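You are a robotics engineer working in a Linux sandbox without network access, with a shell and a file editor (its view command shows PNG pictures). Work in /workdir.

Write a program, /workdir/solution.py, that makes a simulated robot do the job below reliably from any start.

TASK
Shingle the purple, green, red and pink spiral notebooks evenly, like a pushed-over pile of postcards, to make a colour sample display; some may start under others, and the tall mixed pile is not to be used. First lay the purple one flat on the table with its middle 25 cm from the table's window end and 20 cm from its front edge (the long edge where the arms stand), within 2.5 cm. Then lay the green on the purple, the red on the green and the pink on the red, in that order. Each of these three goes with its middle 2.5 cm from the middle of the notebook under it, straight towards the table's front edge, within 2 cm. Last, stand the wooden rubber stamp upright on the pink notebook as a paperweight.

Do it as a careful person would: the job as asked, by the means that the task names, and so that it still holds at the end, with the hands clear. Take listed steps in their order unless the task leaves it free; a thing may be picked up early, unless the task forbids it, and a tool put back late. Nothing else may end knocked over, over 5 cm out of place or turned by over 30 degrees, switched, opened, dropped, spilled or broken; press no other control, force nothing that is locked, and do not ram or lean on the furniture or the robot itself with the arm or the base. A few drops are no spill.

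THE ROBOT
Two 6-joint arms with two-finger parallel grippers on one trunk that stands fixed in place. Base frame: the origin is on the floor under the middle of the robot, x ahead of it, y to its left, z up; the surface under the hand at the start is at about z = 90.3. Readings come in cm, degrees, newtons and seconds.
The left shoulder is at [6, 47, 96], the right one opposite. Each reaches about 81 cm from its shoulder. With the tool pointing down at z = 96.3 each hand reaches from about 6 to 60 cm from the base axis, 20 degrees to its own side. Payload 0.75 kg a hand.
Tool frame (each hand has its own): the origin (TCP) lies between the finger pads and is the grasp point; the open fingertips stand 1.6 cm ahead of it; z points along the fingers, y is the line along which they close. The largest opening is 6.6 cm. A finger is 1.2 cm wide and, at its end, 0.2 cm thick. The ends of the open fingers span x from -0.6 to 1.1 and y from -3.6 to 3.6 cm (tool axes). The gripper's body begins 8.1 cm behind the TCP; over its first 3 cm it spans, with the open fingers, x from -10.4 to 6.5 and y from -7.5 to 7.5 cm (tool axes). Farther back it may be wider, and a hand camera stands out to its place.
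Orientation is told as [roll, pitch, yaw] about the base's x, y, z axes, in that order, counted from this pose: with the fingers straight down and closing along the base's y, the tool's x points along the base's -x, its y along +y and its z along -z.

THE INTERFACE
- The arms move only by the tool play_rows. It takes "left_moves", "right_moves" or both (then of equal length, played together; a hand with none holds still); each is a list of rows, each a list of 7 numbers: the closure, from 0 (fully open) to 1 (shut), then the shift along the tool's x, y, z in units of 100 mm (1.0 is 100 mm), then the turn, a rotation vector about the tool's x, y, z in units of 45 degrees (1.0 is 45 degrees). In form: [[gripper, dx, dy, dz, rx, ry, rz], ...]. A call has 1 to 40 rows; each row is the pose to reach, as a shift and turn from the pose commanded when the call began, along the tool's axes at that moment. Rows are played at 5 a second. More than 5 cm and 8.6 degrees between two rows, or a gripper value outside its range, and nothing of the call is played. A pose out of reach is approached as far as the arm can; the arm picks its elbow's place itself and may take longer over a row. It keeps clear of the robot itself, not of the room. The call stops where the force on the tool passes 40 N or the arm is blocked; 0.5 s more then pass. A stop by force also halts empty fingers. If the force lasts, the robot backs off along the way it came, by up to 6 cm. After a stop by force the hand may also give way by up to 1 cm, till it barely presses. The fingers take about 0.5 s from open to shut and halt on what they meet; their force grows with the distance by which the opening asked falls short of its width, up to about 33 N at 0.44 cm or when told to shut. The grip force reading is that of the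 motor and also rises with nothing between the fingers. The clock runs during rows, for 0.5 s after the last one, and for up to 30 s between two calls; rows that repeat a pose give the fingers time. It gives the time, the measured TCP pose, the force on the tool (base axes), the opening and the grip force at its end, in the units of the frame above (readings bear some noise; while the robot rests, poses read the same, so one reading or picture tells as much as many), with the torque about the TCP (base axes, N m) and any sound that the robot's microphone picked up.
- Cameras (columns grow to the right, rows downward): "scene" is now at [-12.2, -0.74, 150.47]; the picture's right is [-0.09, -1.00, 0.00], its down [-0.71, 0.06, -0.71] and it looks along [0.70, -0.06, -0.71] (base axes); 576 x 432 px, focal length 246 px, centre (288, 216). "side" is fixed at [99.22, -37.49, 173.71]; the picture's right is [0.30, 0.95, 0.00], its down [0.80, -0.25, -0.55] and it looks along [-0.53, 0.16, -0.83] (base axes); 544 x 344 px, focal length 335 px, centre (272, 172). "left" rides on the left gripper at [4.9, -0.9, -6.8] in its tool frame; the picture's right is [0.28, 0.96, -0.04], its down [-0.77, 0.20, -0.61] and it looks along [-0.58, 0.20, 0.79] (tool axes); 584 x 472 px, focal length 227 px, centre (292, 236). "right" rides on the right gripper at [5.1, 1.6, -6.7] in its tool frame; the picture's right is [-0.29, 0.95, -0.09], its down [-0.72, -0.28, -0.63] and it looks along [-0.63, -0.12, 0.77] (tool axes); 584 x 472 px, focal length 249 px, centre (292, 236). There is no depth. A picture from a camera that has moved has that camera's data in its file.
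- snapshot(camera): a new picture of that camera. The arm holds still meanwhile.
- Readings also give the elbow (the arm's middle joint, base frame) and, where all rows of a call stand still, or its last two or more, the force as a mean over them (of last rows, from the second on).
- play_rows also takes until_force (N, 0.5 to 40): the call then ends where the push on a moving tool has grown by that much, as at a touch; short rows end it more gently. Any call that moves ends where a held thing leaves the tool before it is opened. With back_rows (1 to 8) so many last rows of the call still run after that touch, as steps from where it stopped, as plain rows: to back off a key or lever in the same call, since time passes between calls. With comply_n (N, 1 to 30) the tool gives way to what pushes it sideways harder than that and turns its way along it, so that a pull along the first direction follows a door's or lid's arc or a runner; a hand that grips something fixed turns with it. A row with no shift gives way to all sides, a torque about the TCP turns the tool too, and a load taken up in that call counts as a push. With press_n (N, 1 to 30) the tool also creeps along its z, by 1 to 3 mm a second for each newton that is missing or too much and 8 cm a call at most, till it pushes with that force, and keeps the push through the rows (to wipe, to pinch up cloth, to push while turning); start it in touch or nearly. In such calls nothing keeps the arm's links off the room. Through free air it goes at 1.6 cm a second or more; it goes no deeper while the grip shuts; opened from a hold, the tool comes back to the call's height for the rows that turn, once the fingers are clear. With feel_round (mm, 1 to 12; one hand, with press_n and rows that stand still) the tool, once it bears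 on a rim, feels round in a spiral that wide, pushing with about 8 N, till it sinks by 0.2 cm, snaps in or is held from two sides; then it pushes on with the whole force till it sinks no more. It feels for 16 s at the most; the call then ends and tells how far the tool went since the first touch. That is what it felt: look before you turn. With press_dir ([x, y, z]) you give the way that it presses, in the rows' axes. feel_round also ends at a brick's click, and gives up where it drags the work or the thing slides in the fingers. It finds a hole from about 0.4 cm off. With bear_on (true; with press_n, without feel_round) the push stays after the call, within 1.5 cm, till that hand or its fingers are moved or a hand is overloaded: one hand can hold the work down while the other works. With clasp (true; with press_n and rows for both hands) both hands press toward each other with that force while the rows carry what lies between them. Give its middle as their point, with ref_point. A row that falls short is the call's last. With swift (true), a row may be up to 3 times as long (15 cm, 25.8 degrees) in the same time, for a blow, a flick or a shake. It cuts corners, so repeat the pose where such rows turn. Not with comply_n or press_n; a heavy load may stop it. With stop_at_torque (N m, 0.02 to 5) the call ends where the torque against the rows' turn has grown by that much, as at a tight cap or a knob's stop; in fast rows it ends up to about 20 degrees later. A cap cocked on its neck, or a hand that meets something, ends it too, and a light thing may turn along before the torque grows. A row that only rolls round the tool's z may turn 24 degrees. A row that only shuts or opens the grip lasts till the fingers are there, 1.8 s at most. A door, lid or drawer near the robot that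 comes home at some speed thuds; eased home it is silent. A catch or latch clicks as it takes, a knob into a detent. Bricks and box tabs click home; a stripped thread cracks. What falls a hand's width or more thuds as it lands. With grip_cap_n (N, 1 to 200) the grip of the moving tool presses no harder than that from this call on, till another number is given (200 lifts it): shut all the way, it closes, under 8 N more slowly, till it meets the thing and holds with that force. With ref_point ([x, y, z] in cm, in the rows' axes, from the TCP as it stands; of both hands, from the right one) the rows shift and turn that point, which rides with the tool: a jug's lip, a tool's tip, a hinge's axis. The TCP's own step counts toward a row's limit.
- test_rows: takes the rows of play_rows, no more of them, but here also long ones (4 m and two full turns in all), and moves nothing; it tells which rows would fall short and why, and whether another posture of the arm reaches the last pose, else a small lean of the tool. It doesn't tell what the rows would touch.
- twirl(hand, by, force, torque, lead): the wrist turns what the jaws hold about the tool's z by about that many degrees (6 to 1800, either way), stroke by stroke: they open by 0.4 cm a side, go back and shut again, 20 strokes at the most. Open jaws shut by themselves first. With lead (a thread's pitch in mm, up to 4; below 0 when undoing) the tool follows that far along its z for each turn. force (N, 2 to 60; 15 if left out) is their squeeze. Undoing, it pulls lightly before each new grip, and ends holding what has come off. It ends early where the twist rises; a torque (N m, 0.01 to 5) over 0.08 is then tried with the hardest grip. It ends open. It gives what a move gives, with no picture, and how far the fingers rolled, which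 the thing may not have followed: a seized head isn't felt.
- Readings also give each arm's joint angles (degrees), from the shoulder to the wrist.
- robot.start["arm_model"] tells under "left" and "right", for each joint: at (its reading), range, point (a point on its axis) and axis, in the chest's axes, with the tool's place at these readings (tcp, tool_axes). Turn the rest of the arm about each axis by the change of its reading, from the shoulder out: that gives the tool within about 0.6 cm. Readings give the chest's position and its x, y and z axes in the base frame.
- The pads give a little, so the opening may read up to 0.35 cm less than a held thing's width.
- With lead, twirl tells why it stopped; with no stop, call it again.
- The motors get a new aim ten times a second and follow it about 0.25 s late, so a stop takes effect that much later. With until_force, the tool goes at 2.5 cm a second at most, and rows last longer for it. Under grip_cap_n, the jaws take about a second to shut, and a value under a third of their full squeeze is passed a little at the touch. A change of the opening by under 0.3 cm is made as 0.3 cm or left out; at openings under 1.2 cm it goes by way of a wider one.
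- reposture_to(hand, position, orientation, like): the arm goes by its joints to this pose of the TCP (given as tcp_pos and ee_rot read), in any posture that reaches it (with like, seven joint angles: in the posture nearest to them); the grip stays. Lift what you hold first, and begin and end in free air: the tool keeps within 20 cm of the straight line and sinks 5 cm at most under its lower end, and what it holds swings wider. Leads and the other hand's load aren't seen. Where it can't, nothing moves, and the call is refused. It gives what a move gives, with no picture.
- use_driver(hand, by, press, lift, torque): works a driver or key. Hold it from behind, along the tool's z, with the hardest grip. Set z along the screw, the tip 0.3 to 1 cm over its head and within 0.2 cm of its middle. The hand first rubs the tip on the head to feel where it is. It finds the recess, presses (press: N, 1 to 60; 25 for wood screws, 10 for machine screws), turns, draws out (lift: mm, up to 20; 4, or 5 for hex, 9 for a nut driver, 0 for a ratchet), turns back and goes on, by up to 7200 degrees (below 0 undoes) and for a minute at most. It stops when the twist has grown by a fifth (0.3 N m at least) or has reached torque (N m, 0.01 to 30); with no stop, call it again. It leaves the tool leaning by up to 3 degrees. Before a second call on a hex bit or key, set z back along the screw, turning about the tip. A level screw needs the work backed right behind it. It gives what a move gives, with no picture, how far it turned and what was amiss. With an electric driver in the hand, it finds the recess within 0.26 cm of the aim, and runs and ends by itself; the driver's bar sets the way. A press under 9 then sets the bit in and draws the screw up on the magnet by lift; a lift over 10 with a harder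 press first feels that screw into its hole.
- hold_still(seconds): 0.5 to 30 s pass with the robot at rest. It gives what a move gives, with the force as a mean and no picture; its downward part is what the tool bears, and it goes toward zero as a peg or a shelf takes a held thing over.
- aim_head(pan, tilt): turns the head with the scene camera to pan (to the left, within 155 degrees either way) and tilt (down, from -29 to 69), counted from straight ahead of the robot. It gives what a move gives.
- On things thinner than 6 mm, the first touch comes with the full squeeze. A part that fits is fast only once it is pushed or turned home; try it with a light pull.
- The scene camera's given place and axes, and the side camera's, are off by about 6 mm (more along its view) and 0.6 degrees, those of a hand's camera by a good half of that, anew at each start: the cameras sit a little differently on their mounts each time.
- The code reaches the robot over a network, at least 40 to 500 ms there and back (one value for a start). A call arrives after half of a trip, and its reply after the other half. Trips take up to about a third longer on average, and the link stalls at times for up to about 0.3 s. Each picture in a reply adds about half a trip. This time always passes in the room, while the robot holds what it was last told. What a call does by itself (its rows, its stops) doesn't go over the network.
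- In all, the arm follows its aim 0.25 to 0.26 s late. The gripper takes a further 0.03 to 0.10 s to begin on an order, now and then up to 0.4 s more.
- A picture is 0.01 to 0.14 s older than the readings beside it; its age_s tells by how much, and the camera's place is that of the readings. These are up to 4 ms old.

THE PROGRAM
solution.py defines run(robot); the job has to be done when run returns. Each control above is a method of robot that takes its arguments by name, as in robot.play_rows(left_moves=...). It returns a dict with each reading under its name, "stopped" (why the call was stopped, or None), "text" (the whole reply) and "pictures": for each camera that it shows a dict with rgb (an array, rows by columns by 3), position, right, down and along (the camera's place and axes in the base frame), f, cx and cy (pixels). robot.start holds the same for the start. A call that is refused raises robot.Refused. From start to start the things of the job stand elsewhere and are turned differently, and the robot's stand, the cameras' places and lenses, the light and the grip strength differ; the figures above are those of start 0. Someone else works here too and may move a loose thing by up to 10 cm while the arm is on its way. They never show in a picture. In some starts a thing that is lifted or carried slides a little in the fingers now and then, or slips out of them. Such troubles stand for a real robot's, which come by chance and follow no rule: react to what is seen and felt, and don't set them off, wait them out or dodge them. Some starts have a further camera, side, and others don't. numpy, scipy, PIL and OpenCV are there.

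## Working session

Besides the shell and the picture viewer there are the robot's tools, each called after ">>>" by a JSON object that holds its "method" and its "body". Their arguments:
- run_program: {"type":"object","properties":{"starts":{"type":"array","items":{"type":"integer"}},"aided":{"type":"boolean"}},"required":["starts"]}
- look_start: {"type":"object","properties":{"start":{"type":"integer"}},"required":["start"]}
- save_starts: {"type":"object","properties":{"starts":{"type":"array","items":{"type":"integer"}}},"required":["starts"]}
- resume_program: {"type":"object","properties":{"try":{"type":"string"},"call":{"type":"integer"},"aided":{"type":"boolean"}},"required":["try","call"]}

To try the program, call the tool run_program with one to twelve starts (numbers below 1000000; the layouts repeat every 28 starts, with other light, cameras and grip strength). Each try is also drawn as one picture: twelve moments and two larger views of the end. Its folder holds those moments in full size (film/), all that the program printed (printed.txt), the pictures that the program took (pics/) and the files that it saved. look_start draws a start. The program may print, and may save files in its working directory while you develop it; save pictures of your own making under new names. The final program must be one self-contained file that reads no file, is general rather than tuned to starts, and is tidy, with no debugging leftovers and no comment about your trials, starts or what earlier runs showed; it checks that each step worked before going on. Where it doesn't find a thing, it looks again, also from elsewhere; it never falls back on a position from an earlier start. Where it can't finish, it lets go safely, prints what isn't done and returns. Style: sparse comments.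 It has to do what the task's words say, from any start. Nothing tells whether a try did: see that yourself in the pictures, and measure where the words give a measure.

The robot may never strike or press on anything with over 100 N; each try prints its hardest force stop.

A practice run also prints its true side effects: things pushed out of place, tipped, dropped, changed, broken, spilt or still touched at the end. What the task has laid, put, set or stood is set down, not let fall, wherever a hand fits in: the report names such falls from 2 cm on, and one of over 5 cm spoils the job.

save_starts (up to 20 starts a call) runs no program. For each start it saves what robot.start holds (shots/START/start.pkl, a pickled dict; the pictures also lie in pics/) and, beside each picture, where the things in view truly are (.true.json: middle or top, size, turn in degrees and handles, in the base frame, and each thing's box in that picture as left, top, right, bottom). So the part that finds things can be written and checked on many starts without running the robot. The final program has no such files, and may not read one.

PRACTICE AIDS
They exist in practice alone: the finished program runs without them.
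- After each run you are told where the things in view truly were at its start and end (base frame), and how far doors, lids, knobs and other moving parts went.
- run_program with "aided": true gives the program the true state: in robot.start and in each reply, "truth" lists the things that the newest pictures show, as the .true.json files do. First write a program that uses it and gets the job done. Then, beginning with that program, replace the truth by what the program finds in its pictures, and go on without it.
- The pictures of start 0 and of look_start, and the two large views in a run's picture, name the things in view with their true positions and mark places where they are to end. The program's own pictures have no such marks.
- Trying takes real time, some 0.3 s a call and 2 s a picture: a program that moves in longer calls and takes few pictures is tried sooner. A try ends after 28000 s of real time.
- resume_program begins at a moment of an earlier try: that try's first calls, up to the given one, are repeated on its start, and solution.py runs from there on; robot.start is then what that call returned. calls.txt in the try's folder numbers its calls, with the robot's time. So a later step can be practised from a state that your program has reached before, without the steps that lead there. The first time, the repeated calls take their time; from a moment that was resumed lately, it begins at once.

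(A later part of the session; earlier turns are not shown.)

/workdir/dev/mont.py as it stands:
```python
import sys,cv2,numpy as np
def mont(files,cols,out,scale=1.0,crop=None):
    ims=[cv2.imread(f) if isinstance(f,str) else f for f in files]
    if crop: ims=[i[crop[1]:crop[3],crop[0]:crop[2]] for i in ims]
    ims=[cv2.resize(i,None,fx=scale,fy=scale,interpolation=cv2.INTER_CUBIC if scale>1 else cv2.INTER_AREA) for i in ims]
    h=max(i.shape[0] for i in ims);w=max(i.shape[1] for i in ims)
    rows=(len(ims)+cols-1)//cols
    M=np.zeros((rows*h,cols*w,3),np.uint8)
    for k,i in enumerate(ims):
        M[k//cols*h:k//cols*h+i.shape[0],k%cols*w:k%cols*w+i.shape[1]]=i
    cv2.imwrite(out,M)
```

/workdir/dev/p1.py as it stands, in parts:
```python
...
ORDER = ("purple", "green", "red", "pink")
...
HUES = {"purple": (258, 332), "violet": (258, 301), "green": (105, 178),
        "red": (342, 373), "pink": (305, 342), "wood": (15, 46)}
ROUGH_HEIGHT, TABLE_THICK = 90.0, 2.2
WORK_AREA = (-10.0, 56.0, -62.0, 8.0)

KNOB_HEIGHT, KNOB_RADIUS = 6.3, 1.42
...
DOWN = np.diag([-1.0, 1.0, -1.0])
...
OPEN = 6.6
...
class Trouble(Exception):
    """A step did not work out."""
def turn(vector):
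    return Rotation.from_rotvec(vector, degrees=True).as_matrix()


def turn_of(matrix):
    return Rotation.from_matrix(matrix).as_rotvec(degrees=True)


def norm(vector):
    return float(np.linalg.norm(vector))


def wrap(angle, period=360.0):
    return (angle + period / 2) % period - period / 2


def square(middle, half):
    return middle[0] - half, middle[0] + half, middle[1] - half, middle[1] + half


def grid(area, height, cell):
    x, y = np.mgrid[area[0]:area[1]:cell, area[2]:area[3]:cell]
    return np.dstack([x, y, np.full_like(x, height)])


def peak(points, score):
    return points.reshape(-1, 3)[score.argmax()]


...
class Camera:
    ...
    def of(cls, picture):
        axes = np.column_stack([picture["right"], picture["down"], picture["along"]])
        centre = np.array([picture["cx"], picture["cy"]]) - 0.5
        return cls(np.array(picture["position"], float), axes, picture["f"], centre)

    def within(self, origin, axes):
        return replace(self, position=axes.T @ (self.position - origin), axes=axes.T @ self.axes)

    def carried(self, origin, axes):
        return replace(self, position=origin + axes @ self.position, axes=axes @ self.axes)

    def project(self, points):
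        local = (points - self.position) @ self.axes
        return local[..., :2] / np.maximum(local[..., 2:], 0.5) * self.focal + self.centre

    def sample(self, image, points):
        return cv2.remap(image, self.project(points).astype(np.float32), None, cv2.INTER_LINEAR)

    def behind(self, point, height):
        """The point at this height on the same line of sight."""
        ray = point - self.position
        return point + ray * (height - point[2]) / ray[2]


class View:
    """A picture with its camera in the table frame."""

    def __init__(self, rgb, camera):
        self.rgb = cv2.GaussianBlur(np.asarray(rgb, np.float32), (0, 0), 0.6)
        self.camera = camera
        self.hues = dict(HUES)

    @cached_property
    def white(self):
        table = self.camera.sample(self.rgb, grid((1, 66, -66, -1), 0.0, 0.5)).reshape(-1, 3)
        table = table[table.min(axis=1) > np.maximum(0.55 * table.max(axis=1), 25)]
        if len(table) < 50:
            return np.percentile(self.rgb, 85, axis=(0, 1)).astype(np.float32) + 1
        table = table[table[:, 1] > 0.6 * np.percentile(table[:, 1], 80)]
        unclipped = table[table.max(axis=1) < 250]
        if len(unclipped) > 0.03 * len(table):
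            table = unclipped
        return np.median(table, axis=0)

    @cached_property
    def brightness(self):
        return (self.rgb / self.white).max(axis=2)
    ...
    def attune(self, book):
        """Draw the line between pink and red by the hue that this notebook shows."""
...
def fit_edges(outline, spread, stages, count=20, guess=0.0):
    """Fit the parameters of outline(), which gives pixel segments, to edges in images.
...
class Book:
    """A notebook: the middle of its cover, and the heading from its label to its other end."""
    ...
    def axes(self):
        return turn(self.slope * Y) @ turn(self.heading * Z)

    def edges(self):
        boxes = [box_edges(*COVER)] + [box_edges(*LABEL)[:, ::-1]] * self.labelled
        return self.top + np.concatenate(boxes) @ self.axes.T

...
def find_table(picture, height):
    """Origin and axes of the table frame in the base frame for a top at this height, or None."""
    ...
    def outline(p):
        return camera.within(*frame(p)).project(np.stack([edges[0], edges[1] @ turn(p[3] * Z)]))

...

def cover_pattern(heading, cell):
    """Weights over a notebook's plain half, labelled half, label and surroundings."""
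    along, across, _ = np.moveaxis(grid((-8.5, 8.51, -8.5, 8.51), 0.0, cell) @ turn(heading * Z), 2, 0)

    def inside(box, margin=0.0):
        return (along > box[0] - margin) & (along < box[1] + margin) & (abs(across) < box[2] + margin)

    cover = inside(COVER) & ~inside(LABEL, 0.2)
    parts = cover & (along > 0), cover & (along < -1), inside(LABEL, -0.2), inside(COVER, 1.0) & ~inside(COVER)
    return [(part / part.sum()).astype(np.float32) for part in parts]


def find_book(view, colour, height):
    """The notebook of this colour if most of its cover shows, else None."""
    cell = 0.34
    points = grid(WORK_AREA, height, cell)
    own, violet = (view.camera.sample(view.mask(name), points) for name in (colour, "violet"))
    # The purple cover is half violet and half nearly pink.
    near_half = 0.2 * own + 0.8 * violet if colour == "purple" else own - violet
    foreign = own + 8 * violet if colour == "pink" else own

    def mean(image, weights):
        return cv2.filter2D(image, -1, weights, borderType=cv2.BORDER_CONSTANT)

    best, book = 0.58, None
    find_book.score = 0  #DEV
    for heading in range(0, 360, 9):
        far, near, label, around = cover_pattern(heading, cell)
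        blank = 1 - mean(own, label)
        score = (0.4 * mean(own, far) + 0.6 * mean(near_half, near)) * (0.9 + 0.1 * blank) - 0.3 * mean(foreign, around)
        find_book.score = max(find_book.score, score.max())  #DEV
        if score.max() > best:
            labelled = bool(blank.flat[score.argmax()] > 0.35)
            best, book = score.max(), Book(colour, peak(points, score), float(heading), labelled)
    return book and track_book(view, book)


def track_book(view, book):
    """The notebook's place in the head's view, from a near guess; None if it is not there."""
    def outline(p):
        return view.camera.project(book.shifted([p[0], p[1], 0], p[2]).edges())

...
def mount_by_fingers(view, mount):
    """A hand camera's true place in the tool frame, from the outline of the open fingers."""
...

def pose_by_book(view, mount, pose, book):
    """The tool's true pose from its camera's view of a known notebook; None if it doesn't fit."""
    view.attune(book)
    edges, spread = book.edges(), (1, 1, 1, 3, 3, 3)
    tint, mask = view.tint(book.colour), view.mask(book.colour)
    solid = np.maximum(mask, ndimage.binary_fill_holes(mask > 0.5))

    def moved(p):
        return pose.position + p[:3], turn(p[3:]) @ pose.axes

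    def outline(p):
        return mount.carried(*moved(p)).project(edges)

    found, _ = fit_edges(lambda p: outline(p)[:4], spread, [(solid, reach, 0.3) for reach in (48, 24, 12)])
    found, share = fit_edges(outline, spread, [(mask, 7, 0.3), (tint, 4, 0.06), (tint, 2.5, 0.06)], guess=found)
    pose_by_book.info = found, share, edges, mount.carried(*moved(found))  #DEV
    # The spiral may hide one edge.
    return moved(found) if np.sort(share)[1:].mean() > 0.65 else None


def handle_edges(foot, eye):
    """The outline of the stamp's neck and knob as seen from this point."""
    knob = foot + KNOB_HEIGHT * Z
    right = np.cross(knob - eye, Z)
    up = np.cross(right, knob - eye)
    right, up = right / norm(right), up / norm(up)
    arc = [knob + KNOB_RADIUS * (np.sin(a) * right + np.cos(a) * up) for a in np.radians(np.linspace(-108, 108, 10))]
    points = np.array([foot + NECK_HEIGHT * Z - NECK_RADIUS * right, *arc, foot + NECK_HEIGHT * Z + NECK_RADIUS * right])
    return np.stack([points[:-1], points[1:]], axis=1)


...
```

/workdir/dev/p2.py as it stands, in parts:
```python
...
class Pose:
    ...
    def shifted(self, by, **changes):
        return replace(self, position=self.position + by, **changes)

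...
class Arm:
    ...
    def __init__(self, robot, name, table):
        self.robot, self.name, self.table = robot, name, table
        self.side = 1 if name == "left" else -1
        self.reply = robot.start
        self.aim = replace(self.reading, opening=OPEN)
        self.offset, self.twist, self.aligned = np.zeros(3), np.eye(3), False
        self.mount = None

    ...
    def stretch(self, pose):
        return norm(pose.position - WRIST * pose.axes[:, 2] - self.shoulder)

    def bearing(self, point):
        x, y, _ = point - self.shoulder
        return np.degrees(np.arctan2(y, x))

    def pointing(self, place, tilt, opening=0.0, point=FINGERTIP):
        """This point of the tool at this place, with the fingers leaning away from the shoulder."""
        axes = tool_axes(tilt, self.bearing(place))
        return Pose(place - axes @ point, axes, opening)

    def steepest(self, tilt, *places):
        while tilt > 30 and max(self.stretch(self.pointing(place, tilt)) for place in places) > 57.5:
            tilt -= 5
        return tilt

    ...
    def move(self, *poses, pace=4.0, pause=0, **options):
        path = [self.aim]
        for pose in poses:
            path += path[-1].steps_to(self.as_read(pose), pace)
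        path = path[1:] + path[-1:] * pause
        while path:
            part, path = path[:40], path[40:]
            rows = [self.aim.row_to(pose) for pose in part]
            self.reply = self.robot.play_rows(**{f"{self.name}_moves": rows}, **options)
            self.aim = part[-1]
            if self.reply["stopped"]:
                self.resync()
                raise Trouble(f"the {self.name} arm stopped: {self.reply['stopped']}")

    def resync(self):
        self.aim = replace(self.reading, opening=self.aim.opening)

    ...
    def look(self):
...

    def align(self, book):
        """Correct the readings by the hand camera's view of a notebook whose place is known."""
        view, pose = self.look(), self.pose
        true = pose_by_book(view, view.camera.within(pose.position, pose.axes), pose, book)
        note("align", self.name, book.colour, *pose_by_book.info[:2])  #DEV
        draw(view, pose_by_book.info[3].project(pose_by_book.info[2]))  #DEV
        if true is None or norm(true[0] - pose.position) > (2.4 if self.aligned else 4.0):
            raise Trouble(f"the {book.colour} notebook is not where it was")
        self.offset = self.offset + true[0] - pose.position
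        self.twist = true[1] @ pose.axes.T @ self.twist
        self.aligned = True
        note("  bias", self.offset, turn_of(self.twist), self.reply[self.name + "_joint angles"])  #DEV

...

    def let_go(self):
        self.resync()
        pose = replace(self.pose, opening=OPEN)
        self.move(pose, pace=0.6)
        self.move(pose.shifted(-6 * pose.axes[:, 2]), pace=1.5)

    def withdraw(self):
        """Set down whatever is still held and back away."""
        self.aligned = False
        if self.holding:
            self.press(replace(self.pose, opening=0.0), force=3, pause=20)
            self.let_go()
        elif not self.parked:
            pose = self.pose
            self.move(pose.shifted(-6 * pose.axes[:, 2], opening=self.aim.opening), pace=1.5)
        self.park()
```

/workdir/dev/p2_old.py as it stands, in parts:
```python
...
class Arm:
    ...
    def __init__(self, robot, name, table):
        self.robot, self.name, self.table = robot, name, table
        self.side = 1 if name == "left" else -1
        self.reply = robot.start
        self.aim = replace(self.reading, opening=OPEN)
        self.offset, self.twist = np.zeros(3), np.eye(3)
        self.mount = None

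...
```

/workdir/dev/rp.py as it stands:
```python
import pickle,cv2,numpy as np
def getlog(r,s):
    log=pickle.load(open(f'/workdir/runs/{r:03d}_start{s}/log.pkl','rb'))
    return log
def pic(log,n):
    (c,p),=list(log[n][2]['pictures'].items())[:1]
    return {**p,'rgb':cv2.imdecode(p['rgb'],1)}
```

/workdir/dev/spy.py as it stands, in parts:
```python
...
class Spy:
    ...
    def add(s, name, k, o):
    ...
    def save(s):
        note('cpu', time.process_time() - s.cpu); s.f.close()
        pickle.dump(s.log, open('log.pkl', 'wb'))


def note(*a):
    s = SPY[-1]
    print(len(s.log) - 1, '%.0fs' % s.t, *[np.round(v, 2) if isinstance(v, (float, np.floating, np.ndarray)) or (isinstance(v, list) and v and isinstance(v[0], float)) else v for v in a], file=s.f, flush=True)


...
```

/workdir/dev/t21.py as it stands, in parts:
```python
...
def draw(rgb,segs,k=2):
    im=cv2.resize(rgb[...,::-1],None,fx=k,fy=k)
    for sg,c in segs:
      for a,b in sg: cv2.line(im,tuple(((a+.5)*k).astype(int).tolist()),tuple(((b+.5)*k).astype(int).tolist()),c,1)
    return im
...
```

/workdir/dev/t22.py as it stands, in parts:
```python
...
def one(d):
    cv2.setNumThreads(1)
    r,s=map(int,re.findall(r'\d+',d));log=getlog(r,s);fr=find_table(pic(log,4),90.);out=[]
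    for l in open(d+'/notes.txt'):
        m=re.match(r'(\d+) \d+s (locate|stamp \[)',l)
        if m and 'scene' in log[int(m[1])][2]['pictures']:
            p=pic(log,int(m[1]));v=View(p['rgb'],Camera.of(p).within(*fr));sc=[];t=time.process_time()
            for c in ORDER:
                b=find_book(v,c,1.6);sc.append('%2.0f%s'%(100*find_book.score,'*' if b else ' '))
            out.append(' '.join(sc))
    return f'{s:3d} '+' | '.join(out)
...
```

View /tmp/a.png

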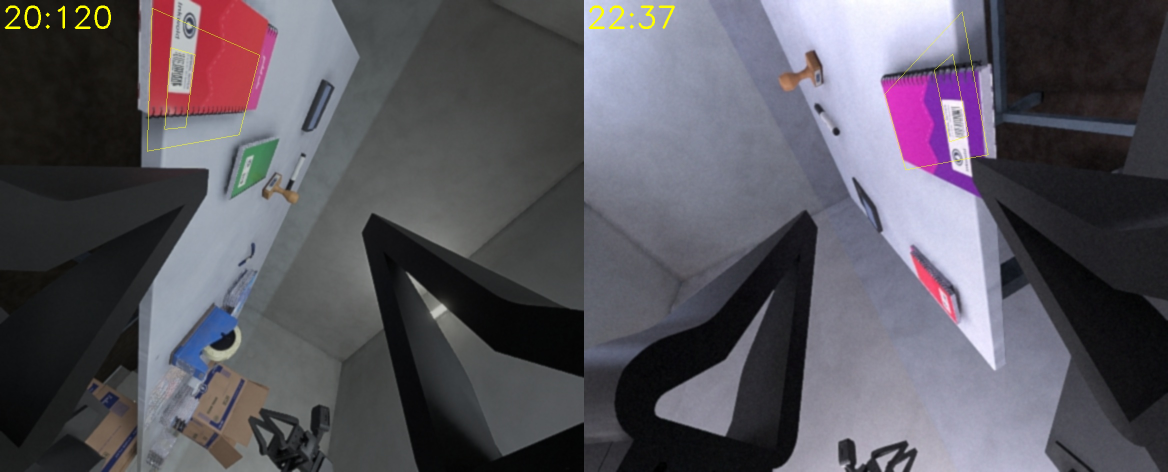

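```bash
cd /workdir/dev && python3 - <<'E'
import re
s=open('p1.py').read()
s=s.replace('''def find_book(view, colour, height):
    """The notebook of this colour if most of its cover shows, else None."""
    cell = 0.34
    points = grid(WORK_AREA, height, cell)
''','''def mean_under(image, weights):
    return cv2.filter2D(image, -1, weights, borderType=cv2.BORDER_CONSTANT)


def find_book(view, colour, height):
    """The notebook of this colour if most of its cover shows, else None."""
    points = grid(WORK_AREA, height, CELL)
''')
s=s.replace('''
    def mean(image, weights):
        return cv2.filter2D(image, -1, weights, borderType=cv2.BORDER_CONSTANT)

    best, book''','''    best, book''')
s=s.replace('''cover_pattern(heading, cell)
        blank = 1 - mean(own, label)
        score = (0.4 * mean(own, far) + 0.6 * mean(near_half, near)) * (0.9 + 0.1 * blank) - 0.3 * mean(foreign, around)
''','''cover_pattern(heading)
        blank = 1 - mean_under(own, label)
        filled = 0.4 * mean_under(own, far) + 0.6 * mean_under(near_half, near)
        score = filled * (0.9 + 0.1 * blank) - 0.3 * mean_under(foreign, around)
''')
s=s.replace('def cover_pattern(heading, cell):','def cover_pattern(heading):').replace('8.51), 0.0, cell) @','8.51), 0.0, CELL) @')
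s=s.replace('WORK_AREA = (-10.0, 56.0, -62.0, 8.0)\n','WORK_AREA, CELL = (-10.0, 56.0, -62.0, 8.0), 0.34\n')
s=s.replace('''    found, _ = fit_edges(lambda p: outline(p)[:4], spread, [(solid, reach, 0.3) for reach in (48, 24, 12)])
''','''    points = grid(square(book.top, 14), book.top[2], CELL)
    far, near, _, around = cover_pattern(book.heading)
    score = mean_under(view.camera.sample(2 * solid - 1, points), far + near - around)
    score -= 0.01 * np.square(points - book.top).sum(axis=2)
    found = np.r_[book.top - peak(points, score), 0, 0, 0]
    found, _ = fit_edges(lambda p: outline(p)[:4], spread, [(solid, reach, 0.3) for reach in (48, 24, 12)], guess=found)
''')
open('p1.py','w').write(s)
E
cat > t25.py <<'E'
# pose_by_book on all logged align pictures, from zero bias and from perturbed priors
from p2 import *
from rp import *
import glob,re,sys,time
from multiprocessing import Pool
np.set_printoptions(precision=1,suppress=True,linewidth=220)
def one(d):
    cv2.setNumThreads(1)
    r,s=map(int,re.findall(r'\d+',d));log=getlog(r,s);out=[];rng=np.random.default_rng(s)
    tr=log[0][2]['truth'];tab=[t for t in tr if 'table' in t['name']][0];zt=tab['top'][2]
    top=sorted([t for t in tr if t['name']=='spiral notebook' and zt+.7<t['centre'][2]<zt+2],key=lambda t:t['centre'][1])
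    v=np.array(top[1]['centre'])-top[0]['centre'];v[2]=0;v/=norm(v);u=np.array([v[1],-v[0],0]);O=np.array(tab['top'])-28*u+25*v;R=np.column_stack([u,v,Z]);yaw=np.degrees(np.arctan2(u[1],u[0]))
    mounts={};books={};fr=None;cnt=0
    for l in open(d+'/notes.txt'):
        m=re.match(r'(\d+) \d+s table \[(.*?)\] \[(.*?)\]',l)
        if m: fr=np.array(m[2].split(),float),turn(np.array(m[3].split(),float))
        m=re.match(r'(\d+) \d+s (locate) (\w+) \[(.*?)\] (\S+) \[(.*?)\]',l)
        if m: books[m[3]]=Book(m[3],np.array(m[4].split(),float),float(m[5]),len(m[6].split())>4)
        if 'TROUBLE' in l: cnt+=1
        if cnt>1: break
        m=re.match(r'(\d+) \d+s align (\w+) (\w+)',l)
        if not m or m[3] not in books: continue
        n,h,book=int(m[1]),m[2],books[m[3]];o=log[n-1][2]
        if h+'_tcp_pos' not in o: continue
        rd=Pose(np.array(o[h+'_tcp_pos']),Rotation.from_euler('xyz',o[h+'_ee_rot'],degrees=True).as_matrix()@DOWN)
        pose=Pose(fr[1].T@(rd.position-fr[0]),fr[1].T@rd.axes);p=pic(log,n)
        if h not in mounts:
            mt=Camera.of(p).within(rd.position,rd.axes);mounts[h]=mount_by_fingers(View(p['rgb'],mt.carried(pose.position,pose.axes)),mt) or mt
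        def fit(pose):
            return pose_by_book(View(p['rgb'],mounts[h].carried(pose.position,pose.axes)),mounts[h],pose,book)
        t=fit(pose);side=abs(pose.axes[2,1])>.5
        if t is None: out.append((s,n,h=='left',side,*[np.nan]*6,0));continue
        ok=0
        for k in range(3):
            t2=fit(Pose(t[0]+rng.normal(0,1.2,3),turn(rng.normal(0,3.5,3))@t[1]))
            ok+= 1 if t2 is not None and norm(t2[0]-t[0])<.4 else (0 if t2 is None else -10)
        out.append((s,n,h=='left',side,*(t[0]-pose.position),*turn_of(t[1]@pose.axes.T),ok))
    return out
A=np.array(sum(Pool(4).map(one,sorted(sum([glob.glob(g) for g in sys.argv[1:]],[]))),[]),float);np.save('/tmp/A.npy',A)
print(len(A),'fail',A[np.isnan(A[:,4])][:,:4].tolist());print('ok',np.unique(A[:,-1],return_counts=True));print(A[A[:,-1]<0][:,[0,1,3,10]].tolist())
A=A[~np.isnan(A[:,4])]
for l in (0,1):
  for k in (0,1):
    B=A[(A[:,2]==l)&(A[:,3]==k)];print(l,k,len(B),B[:,4:10].mean(0),B[:,4:10].std(0),np.sort(np.linalg.norm(B[:,4:7],axis=1))[-5:],B[:,-1].clip(0).mean()/3)
E
time python3 t25.py '../runs/01[1-3]*' '../runs/010_start18'
```

```text
167 fail [[9.0, 191.0, 0.0, 0.0], [17.0, 96.0, 0.0, 0.0], [17.0, 102.0, 0.0, 0.0], [20.0, 37.0, 0.0, 1.0], [20.0, 68.0, 0.0, 1.0], [20.0, 125.0, 1.0, 1.0], [22.0, 37.0, 0.0, 1.0], [22.0, 42.0, 0.0, 1.0]]
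ok (array([-8.,  0.,  2.,  3.]), array([  3,   8,   2, 154]))
[[21.0, 148.0, 1.0, -8.0], [16.0, 158.0, 1.0, -8.0], [19.0, 37.0, 1.0, -8.0]]
0 0 103 [ 0.3  0.3 -0.3  0.1  0.3 -0.2] [0.3 0.7 0.3 1.6 1.4 1.4] [2.  2.  2.1 2.1 2.6] 0.9967637540453075
0 1 39 [ 0.2  0.4 -0.2  0.5 -0.3  0.7] [0.4 1.  0.4 1.7 1.4 1.5] [1.4 1.5 1.5 3.2 3.2] 0.9487179487179488
1 0 12 [ 0.3 -0.3 -0.4  0.1  0.2 -1.1] [0.6 0.2 0.4 3.6 2.1 0.9] [0.8 1.2 1.5 1.5 1.8] 1.0
1 1 5 [ 0.2 -0.8  1.2 -1.4  4.5 -2.6] [0.7 0.8 1.4 1.8 7.  1.5] [0.8 0.8 2.6 2.9 3. ] 0.7333333333333334
real	0m29.332s
user	0m53.361s
sys	0m1.814s
```

```bash
cd /workdir/dev && python3 - <<'E'
s=open('t25.py').read()
s=s.replace("        t=fit(pose);side","""        t=fit(pose)
        if (s,n) in SHOW:
            im=np.ascontiguousarray(p['rgb'][...,::-1])
            for cam,c in (mounts[h].carried(pose.position,pose.axes),(255,255,0)),(mounts[h].carried(pose.position+pose_by_book.coarse[:3],pose.axes),(0,255,0)),(pose_by_book.info[3],(0,255,255)):
                for a,b in cam.project(book.edges()): cv2.line(im,tuple(a.astype(int).tolist()),tuple(b.astype(int).tolist()),c,1)
            cv2.imwrite(f'/tmp/al_{s}_{n}.png',im);print(s,n,pose_by_book.coarse,*pose_by_book.info[:2])
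        side""").replace("def one(d):","SHOW=[(20,37),(22,37),(20,120),(20,125)]\ndef one(d):")
open('t25.py','w').write(s)
s=open('p1.py').read()
s=s.replace("0, 0, 0]\n    found, _ = fit_edges(lambda p: outline(p)[:4], spread, [(solid","0, 0, 0]\n    pose_by_book.coarse = found  #DEV\n    found, _ = fit_edges(lambda p: outline(p)[:4], spread, [(solid")
open('p1.py','w').write(s)
E
python3 t25.py '../runs/013_start2[02]' | head -5; python3 -c "
from mont import mont;import cv2,glob
mont([cv2.imread(f) for f in sorted(glob.glob('/tmp/al_*.png'))],2,'/tmp/a.png',1.0)"
```

```text
22 37 [-6.7 -3.7  0.   0.   0.   0. ] [-3.6 -1.8 -2.4  0.1 -2.8 -6.3] [1.  1.  0.8 0.3 0.1 0.  0.  0.2]
20 37 [-5.4 -1.   0.   0.   0.   0. ] [-3.8 -0.5 -2.1 -0.7 -4.9 -2. ] [1.  1.  0.8 0.3 0.1 0.  0.  0.2]
20 120 [ 3.5 -3.3  0.   0.   0.   0. ] [ 0.4 -2.2  1.3  0.6 -5.8 -4.1] [1.  1.  0.7 0.1 1.  1.  0.9 0.2]
20 125 [ 3.5 -3.   0.   0.   0.   0. ] [ -2.3  -3.9  -1.8   3.2 -16.3   0.6] [1.  1.  0.6 0.1 0.  0.  0.  0. ]
16 fail [[20.0, 37.0, 0.0, 1.0], [20.0, 68.0, 0.0, 1.0], [20.0, 125.0, 1.0, 1.0], [22.0, 37.0, 0.0, 1.0], [22.0, 42.0, 0.0, 1.0]]/workdir/dev/t25.py:51: RuntimeWarning: Mean of empty slice.
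  B=A[(A[:,2]==l)&(A[:,3]==k)];print(l,k,len(B),B[:,4:10].mean(0),B[:,4:10].std(0),np.sort(np.linalg.norm(B[:,4:7],axis=1))[-5:],B[:,-1].clip(0).mean()/3)
numpy/_core/_methods.py:136: RuntimeWarning: invalid value encountered in divide
  ret = um.true_divide(
numpy/_core/_methods.py:222: RuntimeWarning: Degrees of freedom <= 0 for slice
  ret = _var(a, axis=axis, dtype=dtype, out=out, ddof=ddof,
numpy/_core/_methods.py:180: RuntimeWarning: invalid value encountered in divide
  arrmean = um.true_divide(arrmean, div, out=arrmean,
numpy/_core/_methods.py:211: RuntimeWarning: invalid value encountered in divide
  ret = um.true_divide(
numpy/_core/_methods.py:144: RuntimeWarning: invalid value encountered in scalar divide
  ret = ret.dtype.type(ret / rcount)
```

View /tmp/a.png

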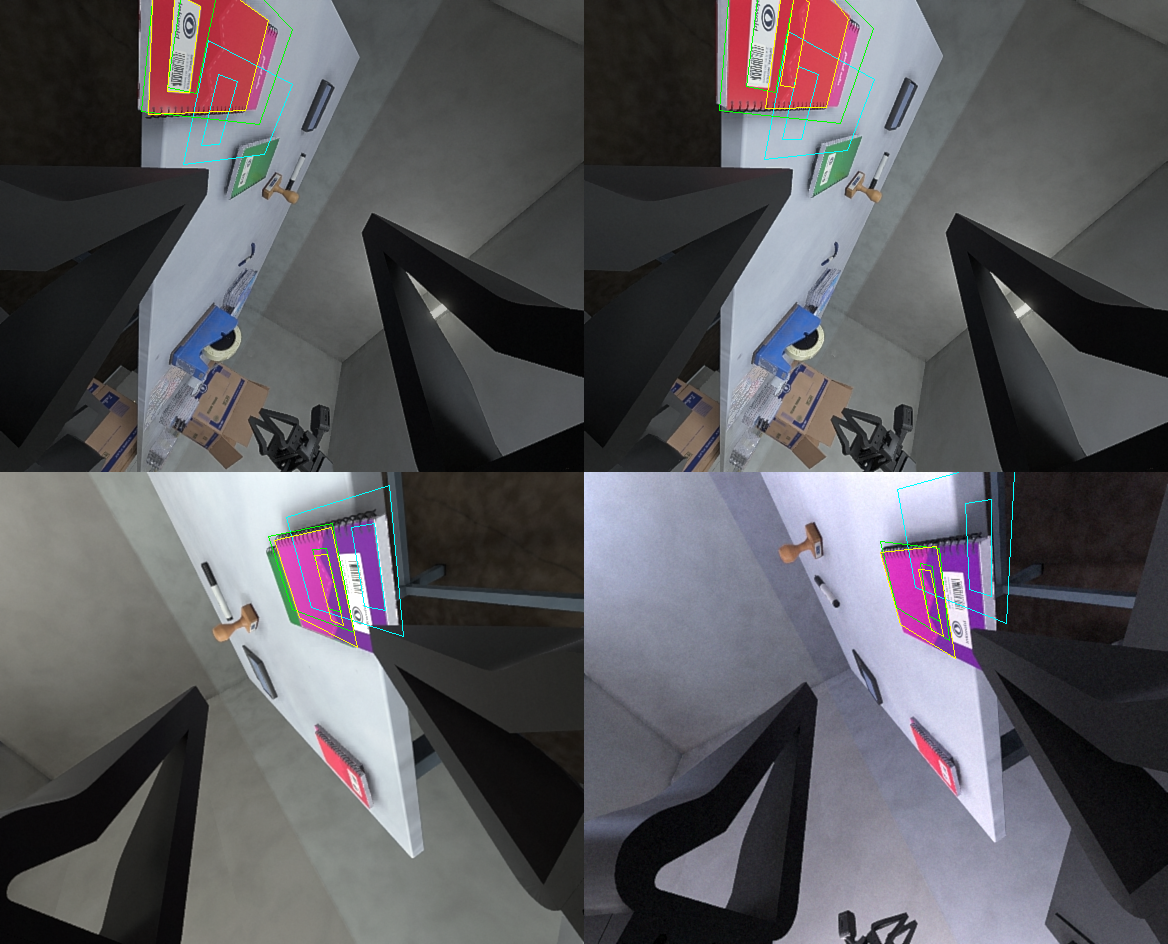

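```bash
cd /workdir/dev && python3 - <<'E'
s=open('p1.py').read()
a=s.index('def pose_by_book');b=s.index('def handle_edges')
s=s[:a]+'''def pose_by_book(view, pose, book):
    """The tool's true pose from its camera's view of a known notebook; None if it doesn't fit."""
    view.attune(book)
    mount = view.camera.within(pose.position, pose.axes)
    edges, spread = book.edges(), (1, 1, 1, 3, 3, 3)
    tint, mask = view.tint(book.colour), view.mask(book.colour)

    def moved(p):
        return pose.position + p[:3], turn(p[3:]) @ pose.axes

    def outline(p):
        return mount.carried(*moved(p)).project(edges)

    shifts = grid(square((0, 0), 7), 0.0, 0.5).reshape(-1, 1, 3) @ view.camera.axes.T
    far, near, label, around = cover_pattern(book.heading)
    weights = far + near - around - 0.3 * book.labelled * label
    score = view.camera.sample(2 * mask - 1, book.top + PATTERN_GRID.reshape(-1, 3) - shifts) @ weights.ravel()
    stages = [(mask, reach, 0.3) for reach in (30, 16, 7)] + [(tint, reach, 0.06) for reach in (4, 2.5)]
    found, share = fit_edges(outline, spread, stages, guess=np.r_[peak(shifts, score), 0, 0, 0])
    pose_by_book.coarse = peak(shifts, score)  #DEV
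    pose_by_book.info = found, share, edges, mount.carried(*moved(found))  #DEV
    # The spiral may hide one edge.
    return moved(found) if np.sort(share)[1:].mean() > 0.65 else None


'''+s[b:]
s=s.replace("np.moveaxis(grid((-8.5, 8.51, -8.5, 8.51), 0.0, CELL) @","np.moveaxis(PATTERN_GRID @")
s=s.replace("def cover_pattern(heading):","PATTERN_GRID = grid((-8.5, 8.51, -8.5, 8.51), 0.0, CELL)\n\n\ndef cover_pattern(heading):")
open('p1.py','w').write(s)
s=open('t25.py').read()
s=s.replace("pose.axes)),mounts[h],pose,book)","pose.axes)),pose,book)")
open('t25.py','w').write(s)
E
time python3 t25.py '../runs/01[1-3]*' '../runs/010_start18'
```

```text
22 37 [ 1.4 -2.1 -2.9] [ 0.7 -2.2 -1.6  0.7  3.4 -4.6] [1.  1.  0.7 1.  1.  1.  0.8 1. ]
20 37 [ 0.3 -0.8 -1.6] [ 0.4 -0.7 -1.1 -0.4  1.6 -1. ] [1.  1.  0.8 0.8 1.  1.  0.9 0.9]
20 120 [-0.5 -2.   4.3] [ 0.4 -2.2  1.3  0.6 -5.8 -4.1] [1.  1.  0.7 0.1 1.  1.  0.9 0.1]
20 125 [-0.5 -2.   4.3] [ 0.5 -2.3  1.2  0.8 -6.1 -3.7] [1.  1.  0.6 0.1 1.  1.  0.8 0. ]
167 fail [[17.0, 96.0, 0.0, 0.0], [17.0, 102.0, 0.0, 0.0]]
ok (array([-30., -19.,  -8.,   0.,   2.,   3.]), array([  1,   1,   1,   2,   1, 161]))
[[21.0, 148.0, 1.0, -19.0], [9.0, 191.0, 0.0, -30.0], [16.0, 158.0, 1.0, -8.0]]
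0 0 104 [ 0.3  0.3 -0.  -0.1  0.2 -0.1] [0.3 0.9 2.5 2.6 1.6 1.8] [ 2.   2.   2.1  2.6 26.2] 0.9903846153846154
0 1 43 [ 0.2  0.2 -0.3  0.4 -0.   0.4] [0.4 1.1 0.5 1.6 1.6 1.8] [1.5 2.8 2.8 3.2 3.2] 0.9689922480620154
1 0 12 [ 0.3 -0.3 -0.4  0.1  0.2 -1.1] [0.6 0.2 0.4 3.6 2.1 0.9] [0.8 1.2 1.5 1.5 1.8] 1.0
1 1 6 [ 0.3 -1.   1.2 -1.   2.7 -2.8] [0.7 0.9 1.3 1.9 7.5 1.4] [0.8 2.6 2.6 2.9 3. ] 0.8333333333333334
real	1m9.728s
user	1m59.543s
sys	0m10.752s
```

```bash
cd /workdir/dev && sed -i 's/^SHOW=.*/SHOW=[(21,148),(16,158)]/' t25.py && rm /tmp/al_*; python3 t25.py '../runs/011_start21' '../runs/013_start16' 2>/dev/null| head -3; python3 -c "
from mont import mont;import cv2,glob
mont([cv2.imread(f) for f in sorted(glob.glob('/tmp/al_*.png'))],2,'/tmp/a.png',1.0)"; grep -E "^148 " ../runs/011_start21/notes.txt;  grep -E "^158 " ../runs/013_start16/notes.txt
```

```text
16 158 [-0.2  0.4  0.2] [ 0.4  0.5 -0.1 -0.2 -0.4  1. ] [1.  0.8 1.  1. ]
28 fail []
ok (array([-19.,  -8.,   3.]), array([ 1,  1, 26]))
148 221s align left pink [-0.06  0.45 -0.21  1.9   1.24 -0.46] [0.75 0.05 1.   0.85]
148 221s   bias [-0.64 -0.01 -0.48] [-0.26  1.72 -1.13] [111.   17.5   0.  104.3 -55.1  98.3  39.8]
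158 243s align right pink [-0.2   0.09  0.12 -0.74  0.4  -0.14] [1.  0.8 1.  1. ]
158 243s   bias [ 0.38  0.5  -0.13] [-0.22 -0.4   1.04] [ 99.2  24.4   0.   89.1 -64.4  86.4  25.8]
```

View /tmp/a.png

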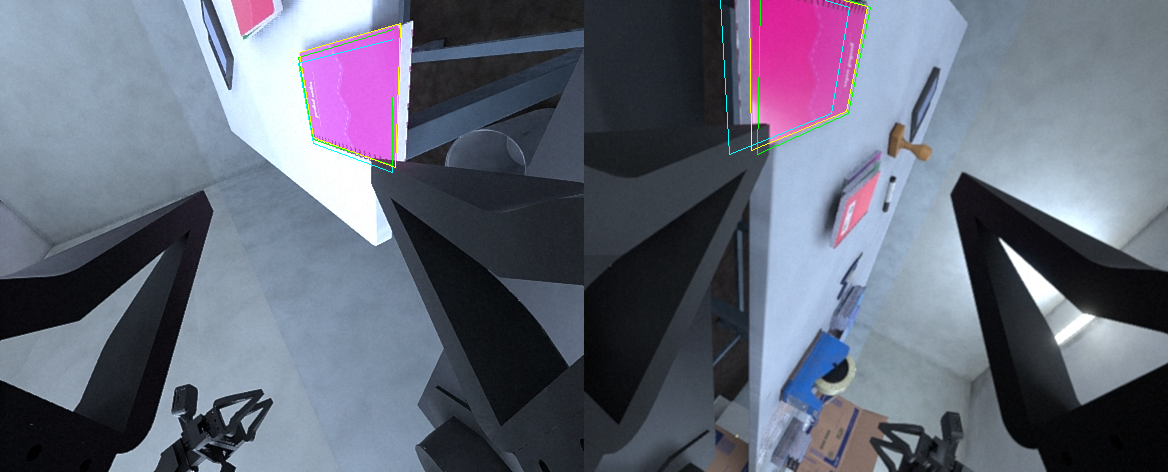

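```bash
cd /workdir/dev && python3 - <<'E'
s=open('p2.py').read()
s=s.replace('''            if self.reply["stopped"]:
                self.resync()
                raise Trouble(f"the {self.name} arm stopped: {self.reply['stopped']}")
''','''            if self.reply["stopped"] or "out of reach" in self.reply["text"]:
                self.resync()
                raise Trouble(f"the {self.name} arm stopped: {self.reply['stopped'] or 'out of reach'}")
''')
s=s.replace('''        self.offset, self.twist, self.aligned = np.zeros(3), np.eye(3), False
''','''        self.offset, self.twist = np.zeros(3), np.eye(3)
''')
a=s.index('    def align(');b=s.index('    def let_go')
s=s[:a]+'''    def align(self, book, vantage):
        """Correct the readings by a look at a notebook whose place is known; returns by how much."""
        self.move(vantage)
        view, pose = self.look(), self.pose
        true = pose_by_book(view, pose, book)
        note("align", self.name, book.colour, *pose_by_book.info[:2])  #DEV
        draw(view, pose_by_book.info[3].project(pose_by_book.info[2]))  #DEV
        if true is None or norm(self.offset + true[0] - pose.position) > 4.5:
            raise Trouble(f"the {book.colour} notebook is not where it was")
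        self.offset = self.offset + true[0] - pose.position
        self.twist = true[1] @ pose.axes.T @ self.twist
        note("  bias", self.offset, turn_of(self.twist), self.reply[self.name + "_joint angles"])  #DEV
        return norm(true[0] - pose.position)

    def park(self):
        if not self.parked:
            pose, rest = self.pose, self.rest
            way = Z - 0.6 * turn(self.bearing(pose.position) * Z) @ X * (self.stretch(pose) > 45)
            self.move(pose.shifted(max(0.0, 16 - pose.position[2]) * way, opening=self.aim.opening), rest, pace=4.8)

'''+s[b:]
s=s.replace('''    def steepest(''','''    def overlooking(self, place, tilt):
        return self.pointing(place, tilt, OPEN, 16 * Z)

    def steepest(''')
s=s.replace('''        self.aligned = False
        if self.holding:''','''        self.offset, self.twist = np.zeros(3), np.eye(3)
        if self.holding:''')
open('p2.py','w').write(s)
E
cat > t26.py <<'E'
from p2 import *
from rp import *
from mont import mont
import sys
ims=[]
for a in sys.argv[1:]:
    r,s,n=map(int,a.split(':'));log=getlog(r,s);fr=find_table(pic(log,4),90.);p=pic(log,n);v=View(p['rgb'],Camera.of(p).within(*fr))
    pts=grid((0,34,-42,-8),3.2,.1)[::-1,::-1];S=lambda im:v.camera.sample(im,pts)
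    hue,ch=v.hue_and_chroma
    g=lambda x:cv2.cvtColor((x.clip(0,1)*255).astype(np.uint8),cv2.COLOR_GRAY2BGR)
    ims+=[S(v.rgb).astype(np.uint8)[...,::-1].copy(),cv2.applyColorMap((((S((hue+90)%360-0)-0)/110).clip(0,1)*255).astype(np.uint8),cv2.COLORMAP_TURBO),g(S(v.mask('pink'))),g(S(v.mask('violet')))]
    print(v.white,S(v.rgb)[170:250:15,170].round(),S(hue)[170:250:15,170].round())
mont(ims,4,'/tmp/a.png',1.0)
E
python3 t26.py 13:22:212
```

```text
[206.34029 209.25684 241.09772] [[254.  84. 228.]
 [255.  79. 231.]
 [255.  76. 231.]
 [252.  56. 210.]
 [255.  54. 208.]
 [255.  58. 210.]] [321. 319. 319. 322. 323. 323.]
```

View /tmp/a.png

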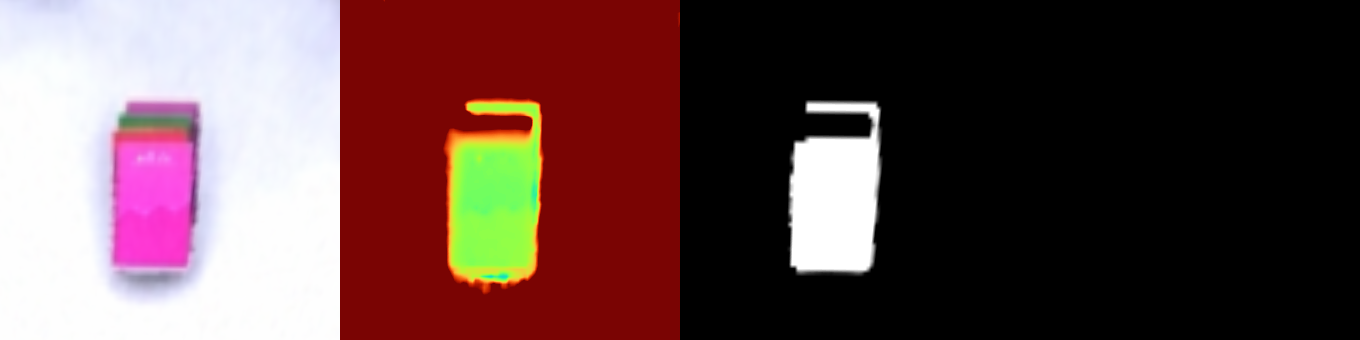

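```bash
cd /workdir/dev && python3 - <<'E'
s=open('p1.py').read()
s=s.replace('''"red": (342, 373), "pink": (305, 342), "wood": (15, 46)}''','''"red": (342, 373), "pink": (305, 342), "wood": (15, 46), "any": (-10, 370)}''')
s=s.replace('''    own, violet = (view.camera.sample(view.mask(name), points) for name in (colour, "violet"))''','''    own, violet, coloured = (view.camera.sample(view.mask(name), points) for name in (colour, "violet", "any"))''')
s=s.replace('''        blank = 1 - mean_under(own, label)
''','''        blank, stained = mean_under(1 - coloured, label), mean_under(coloured - own, label)
''')
s=s.replace("filled * (0.9 + 0.1 * blank) - 0.3","filled * (0.9 + 0.1 * blank - 0.3 * stained) - 0.3")
open('p1.py','w').write(s)
E
cat > t27.py <<'E'
# find_book on all logged head looks against truth
from p2 import *
from rp import *
import glob,re,sys,time
from multiprocessing import Pool
np.set_printoptions(precision=2,suppress=True,linewidth=220)
def one(d):
    cv2.setNumThreads(1)
    r,s=map(int,re.findall(r'\d+',d));log=getlog(r,s);out=[]
    tr=log[0][2]['truth'];tab=[t for t in tr if 'table' in t['name']][0];zt=tab['top'][2]
    top=sorted([t for t in tr if t['name']=='spiral notebook' and zt+.7<t['centre'][2]<zt+2],key=lambda t:t['centre'][1])
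    v=np.array(top[1]['centre'])-top[0]['centre'];v[2]=0;v/=norm(v);u=np.array([v[1],-v[0],0]);O=np.array(tab['top'])-28*u+25*v;R=np.column_stack([u,v,Z]);yaw=np.degrees(np.arctan2(u[1],u[0]))
    fr=find_table(pic(log,4),zt);done=set()
    for l in open(d+'/notes.txt'):
        m=re.match(r'(\d+) \d+s (locate|stamp \[)',l)
        if m and 'scene' in log[int(m[1])][2]['pictures'] and m[1] not in done:
            done.add(m[1]);n=int(m[1])
            p=pic(log,n);v=View(p['rgb'],Camera.of(p).within(*fr))
            T=[(R.T@(t['centre']-O)+.4*Z,wrap(t['yaw']-yaw+90,180)) for t in log[n][2]['truth'] if t['name']=='spiral notebook']
            for c in ORDER:
                b=find_book(v,c,1.6);e=(np.nan,np.nan)
                if b:
                    t=min(T,key=lambda t:norm(v.camera.behind(b.top,t[0][2])-t[0])-.3*t[0][2]);e=norm(v.camera.behind(b.top,t[0][2])-t[0]),wrap(b.heading-t[1],180)
                out.append((s,n,ORDER.index(c),find_book.score,*e,bool(b and b.labelled)))
    return out
A=np.array(sum(Pool(4).map(one,sorted(sum([glob.glob(g) for g in sys.argv[1:]],[]))),[]),float)
F=A[~np.isnan(A[:,4])];N=A[np.isnan(A[:,4])]
for c in range(4):
    f=F[F[:,2]==c];print(ORDER[c],len(f),'low found',np.sort(f[:,3])[:6],'high not',np.sort(N[N[:,2]==c][:,3])[-6:],'labelled',f[:,6].mean().round(2))
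print(F[(F[:,4]>1)|(abs(F[:,5])>4)][:30])
E
time python3 t27.py '../runs/01[1-3]*' '../runs/00[89]*'
```

```text
purple 93 low found [0.63 0.64 0.67 0.67 0.67 0.67] high not [0.42 0.42 0.42 0.42 0.43 0.43] labelled 1.0
green 112 low found [0.71 0.71 0.71 0.71 0.71 0.71] high not [0.27 0.33 0.34 0.35 0.4  0.41] labelled 0.8
red 200 low found [0.67 0.67 0.67 0.68 0.68 0.68] high not [0.3  0.55 0.55 0.56 0.56 0.56] labelled 0.74
pink 62 low found [0.68 0.7  0.72 0.73 0.73 0.73] high not [0.52 0.52 0.52 0.52 0.53 0.53] labelled 0.0
[[  4.   113.     2.     0.72   1.81   0.97   0.  ]
 [  4.   151.     3.     0.73   0.51  -4.32   0.  ]
 [  6.     6.     2.     0.69   2.44   0.27   0.  ]
 [  6.    41.     2.     0.69   2.46   0.03   0.  ]
 [  6.    76.     2.     0.69   2.44  -0.02   0.  ]
 [  7.     6.     2.     0.68   3.08  -0.26   0.  ]
 [  7.    39.     2.     0.68   3.05  -0.06   0.  ]
 [  7.   111.     2.     0.68   1.46   2.82   0.  ]
 [  8.   141.     3.     0.75   1.06  -0.53   0.  ]
 [ 15.     5.     2.     0.7    2.66   0.78   0.  ]
 [ 15.    15.     2.     0.71   2.65   0.53   0.  ]
 [ 15.    25.     2.     0.7    2.68   0.93   0.  ]
 [ 15.    35.     2.     0.7    2.66   0.47   0.  ]
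 [ 15.    55.     2.     0.7    2.67   0.64   0.  ]
 [ 15.    65.     2.     0.7    2.66  -0.13   0.  ]
 [ 15.    86.     2.     0.7    2.67   0.53   0.  ]
 [ 15.    96.     2.     0.69   2.57   0.48   0.  ]
 [ 19.   173.     3.     0.72   0.63  -4.51   0.  ]]
real	2m55.626s
user	5m16.056s
sys	0m0.412s
```

```bash
cd /workdir/dev && cat > t26.py <<'E'
from p2 import *
from rp import *
from mont import mont
import sys
ims=[]
for a in sys.argv[1:]:
    r,s,n,c=a.split(':');r,s,n=int(r),int(s),int(n);log=getlog(r,s);fr=find_table(pic(log,4),90.);p=pic(log,n);v=View(p['rgb'],Camera.of(p).within(*fr))
    pts=grid((-6,28,-32,-2),1.6,.12)[::-1,::-1];S=lambda im:v.camera.sample(im,pts)
    hue,ch=v.hue_and_chroma
    g=lambda x:cv2.cvtColor((x.clip(0,1)*255).astype(np.uint8),cv2.COLOR_GRAY2BGR)
    row=[S(v.rgb).astype(np.uint8)[...,::-1].copy(),g(S(v.mask(c))),g(S(v.mask('any')))]
    b=find_book(v,c,1.6);row.append(g(S(v.tint(c))));print(a,b,find_book.score,track_book.share,v.hues['red'])
    if b:
        for e in b.edges():
            q=((pts[0,0]-e)[:,1::-1]/.12).astype(int).tolist();cv2.line(row[0],q[0],q[1],(0,255,255),1)
    ims+=row
mont(ims,4,'/tmp/a.png',1.0)
E
python3 t26.py 13:15:5:red 9:7:111:red 8:4:113:red
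```

```text
13:15:5:red Book(colour='red', top=array([ 15.44278204, -11.16275759,   1.6       ]), heading=np.float64(-0.10503233887931496), labelled=False, slope=0.0) 0.7018635 [0.   0.9  0.95 0.95] (np.float32(344.49518), 373)
9:7:111:red Book(colour='red', top=array([ 20.20699356, -24.54347127,   1.6       ]), heading=np.float64(-0.23241436811325208), labelled=False, slope=0.0) 0.67877346 [0.   0.8  0.95 0.95] (np.float32(341.73645), 373)
8:4:113:red Book(colour='red', top=array([ 21.26847968, -25.07456531,   1.6       ]), heading=np.float64(2.450629727665614), labelled=False, slope=0.0) 0.72312677 [0. 1. 1. 1.] (np.float32(341.21344), 373)
```

View /tmp/a.png

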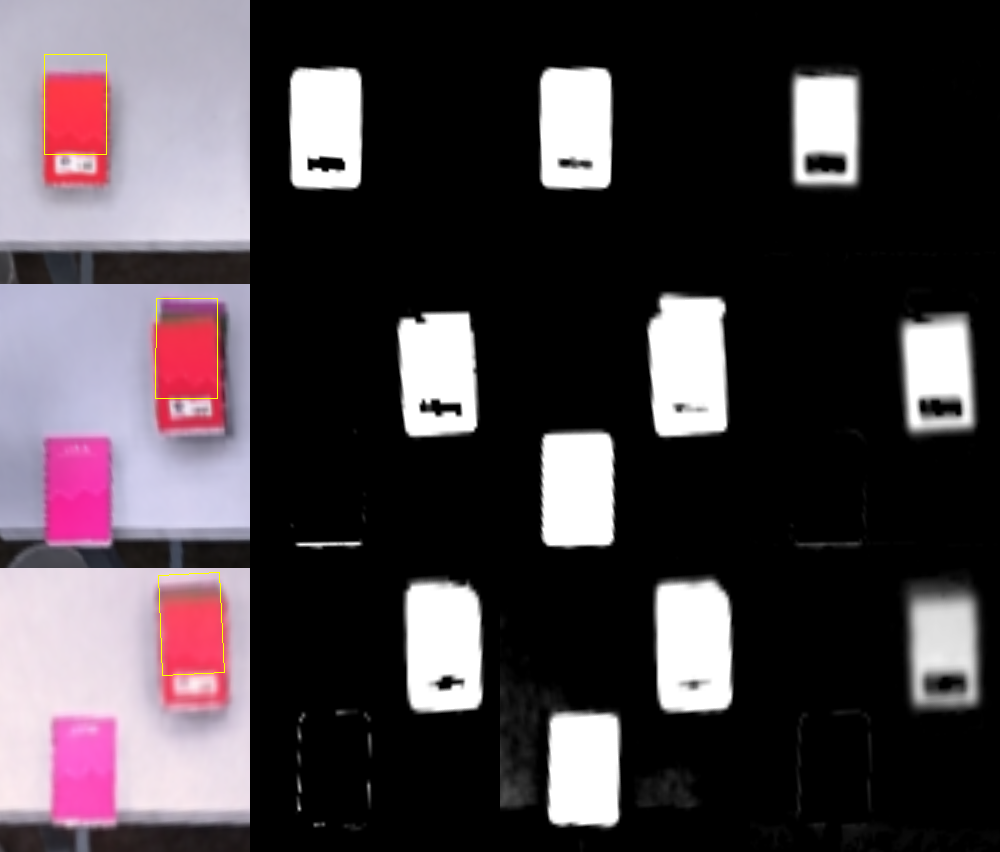

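```bash
cd /workdir/dev && python3 - <<'E'
s=open('p1.py').read()
s=s.replace(''', "any": (-10, 370)}''','''}''')
s=s.replace('''    own, violet, coloured = (view.camera.sample(view.mask(name), points) for name in (colour, "violet", "any"))
''','''    own, violet = (view.camera.sample(view.mask(name), points) for name in (colour, "violet"))
    pale = view.camera.sample(view.paleness, points)
''')
s=s.replace('''mean_under(1 - coloured, label), mean_under(coloured - own, label)''','''mean_under(pale, label), mean_under((1 - own) * (1 - pale), label)''')
s=s.replace('''    @cached_property
    def hue_and_chroma''','''    @cached_property
    def paleness(self):
        saturation = self.hue_and_chroma[1] / (self.brightness + 0.01)
        return np.clip((0.4 - saturation) / 0.2, 0, 1)

    @cached_property
    def hue_and_chroma''')
s=s.replace('''            best, book = score.max(), Book''','''            find_book.blank = blank.flat[score.argmax()]  #DEV
            best, book = score.max(), Book''')
open('p1.py','w').write(s)
s=open('t27.py').read()
s=s.replace("bool(b and b.labelled)","find_book.blank if b else 0").replace("f[:,6].mean().round(2)","np.percentile(f[:,6],[0,5,50,95,100])")
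s=s.replace("    fr=find_table(pic(log,4),zt);done=set()","    fr=find_table(pic(log,4),zt);done=set();last=-99").replace("            done.add(m[1]);n=int(m[1])","            done.add(m[1]);n=int(m[1])\n            if n-last<15: continue\n            last=n")
open('t27.py','w').write(s)
E
time python3 t27.py '../runs/01[1-3]*' '../runs/00[89]*'
```

```text
purple 56 low found [0.8  0.8  0.81 0.81 0.82 0.82] high not [0.41 0.42 0.42 0.42 0.42 0.43] labelled [0.94 0.98 1.   1.   1.  ]
green 65 low found [0.84 0.85 0.85 0.85 0.86 0.87] high not [0.19 0.21 0.22 0.25 0.35 0.4 ] labelled [0.91 0.92 0.98 1.   1.  ]
red 121 low found [0.62 0.63 0.64 0.76 0.78 0.78] high not [0.24 0.24 0.26 0.28 0.29 0.3 ] labelled [0.78 0.81 0.92 0.99 1.  ]
pink 42 low found [0.68 0.72 0.73 0.73 0.73 0.73] high not [0.51 0.52 0.52 0.52 0.53 0.53] labelled [-0.   -0.    0.    0.05  0.17]
[[  4.   151.     3.     0.73   0.51  -4.32   0.  ]
 [  8.   141.     3.     0.75   1.18  -0.97   0.17]
 [ 19.   173.     3.     0.72   0.63  -4.51   0.  ]]
real	1m50.375s
user	3m21.430s
sys	0m0.260s
```

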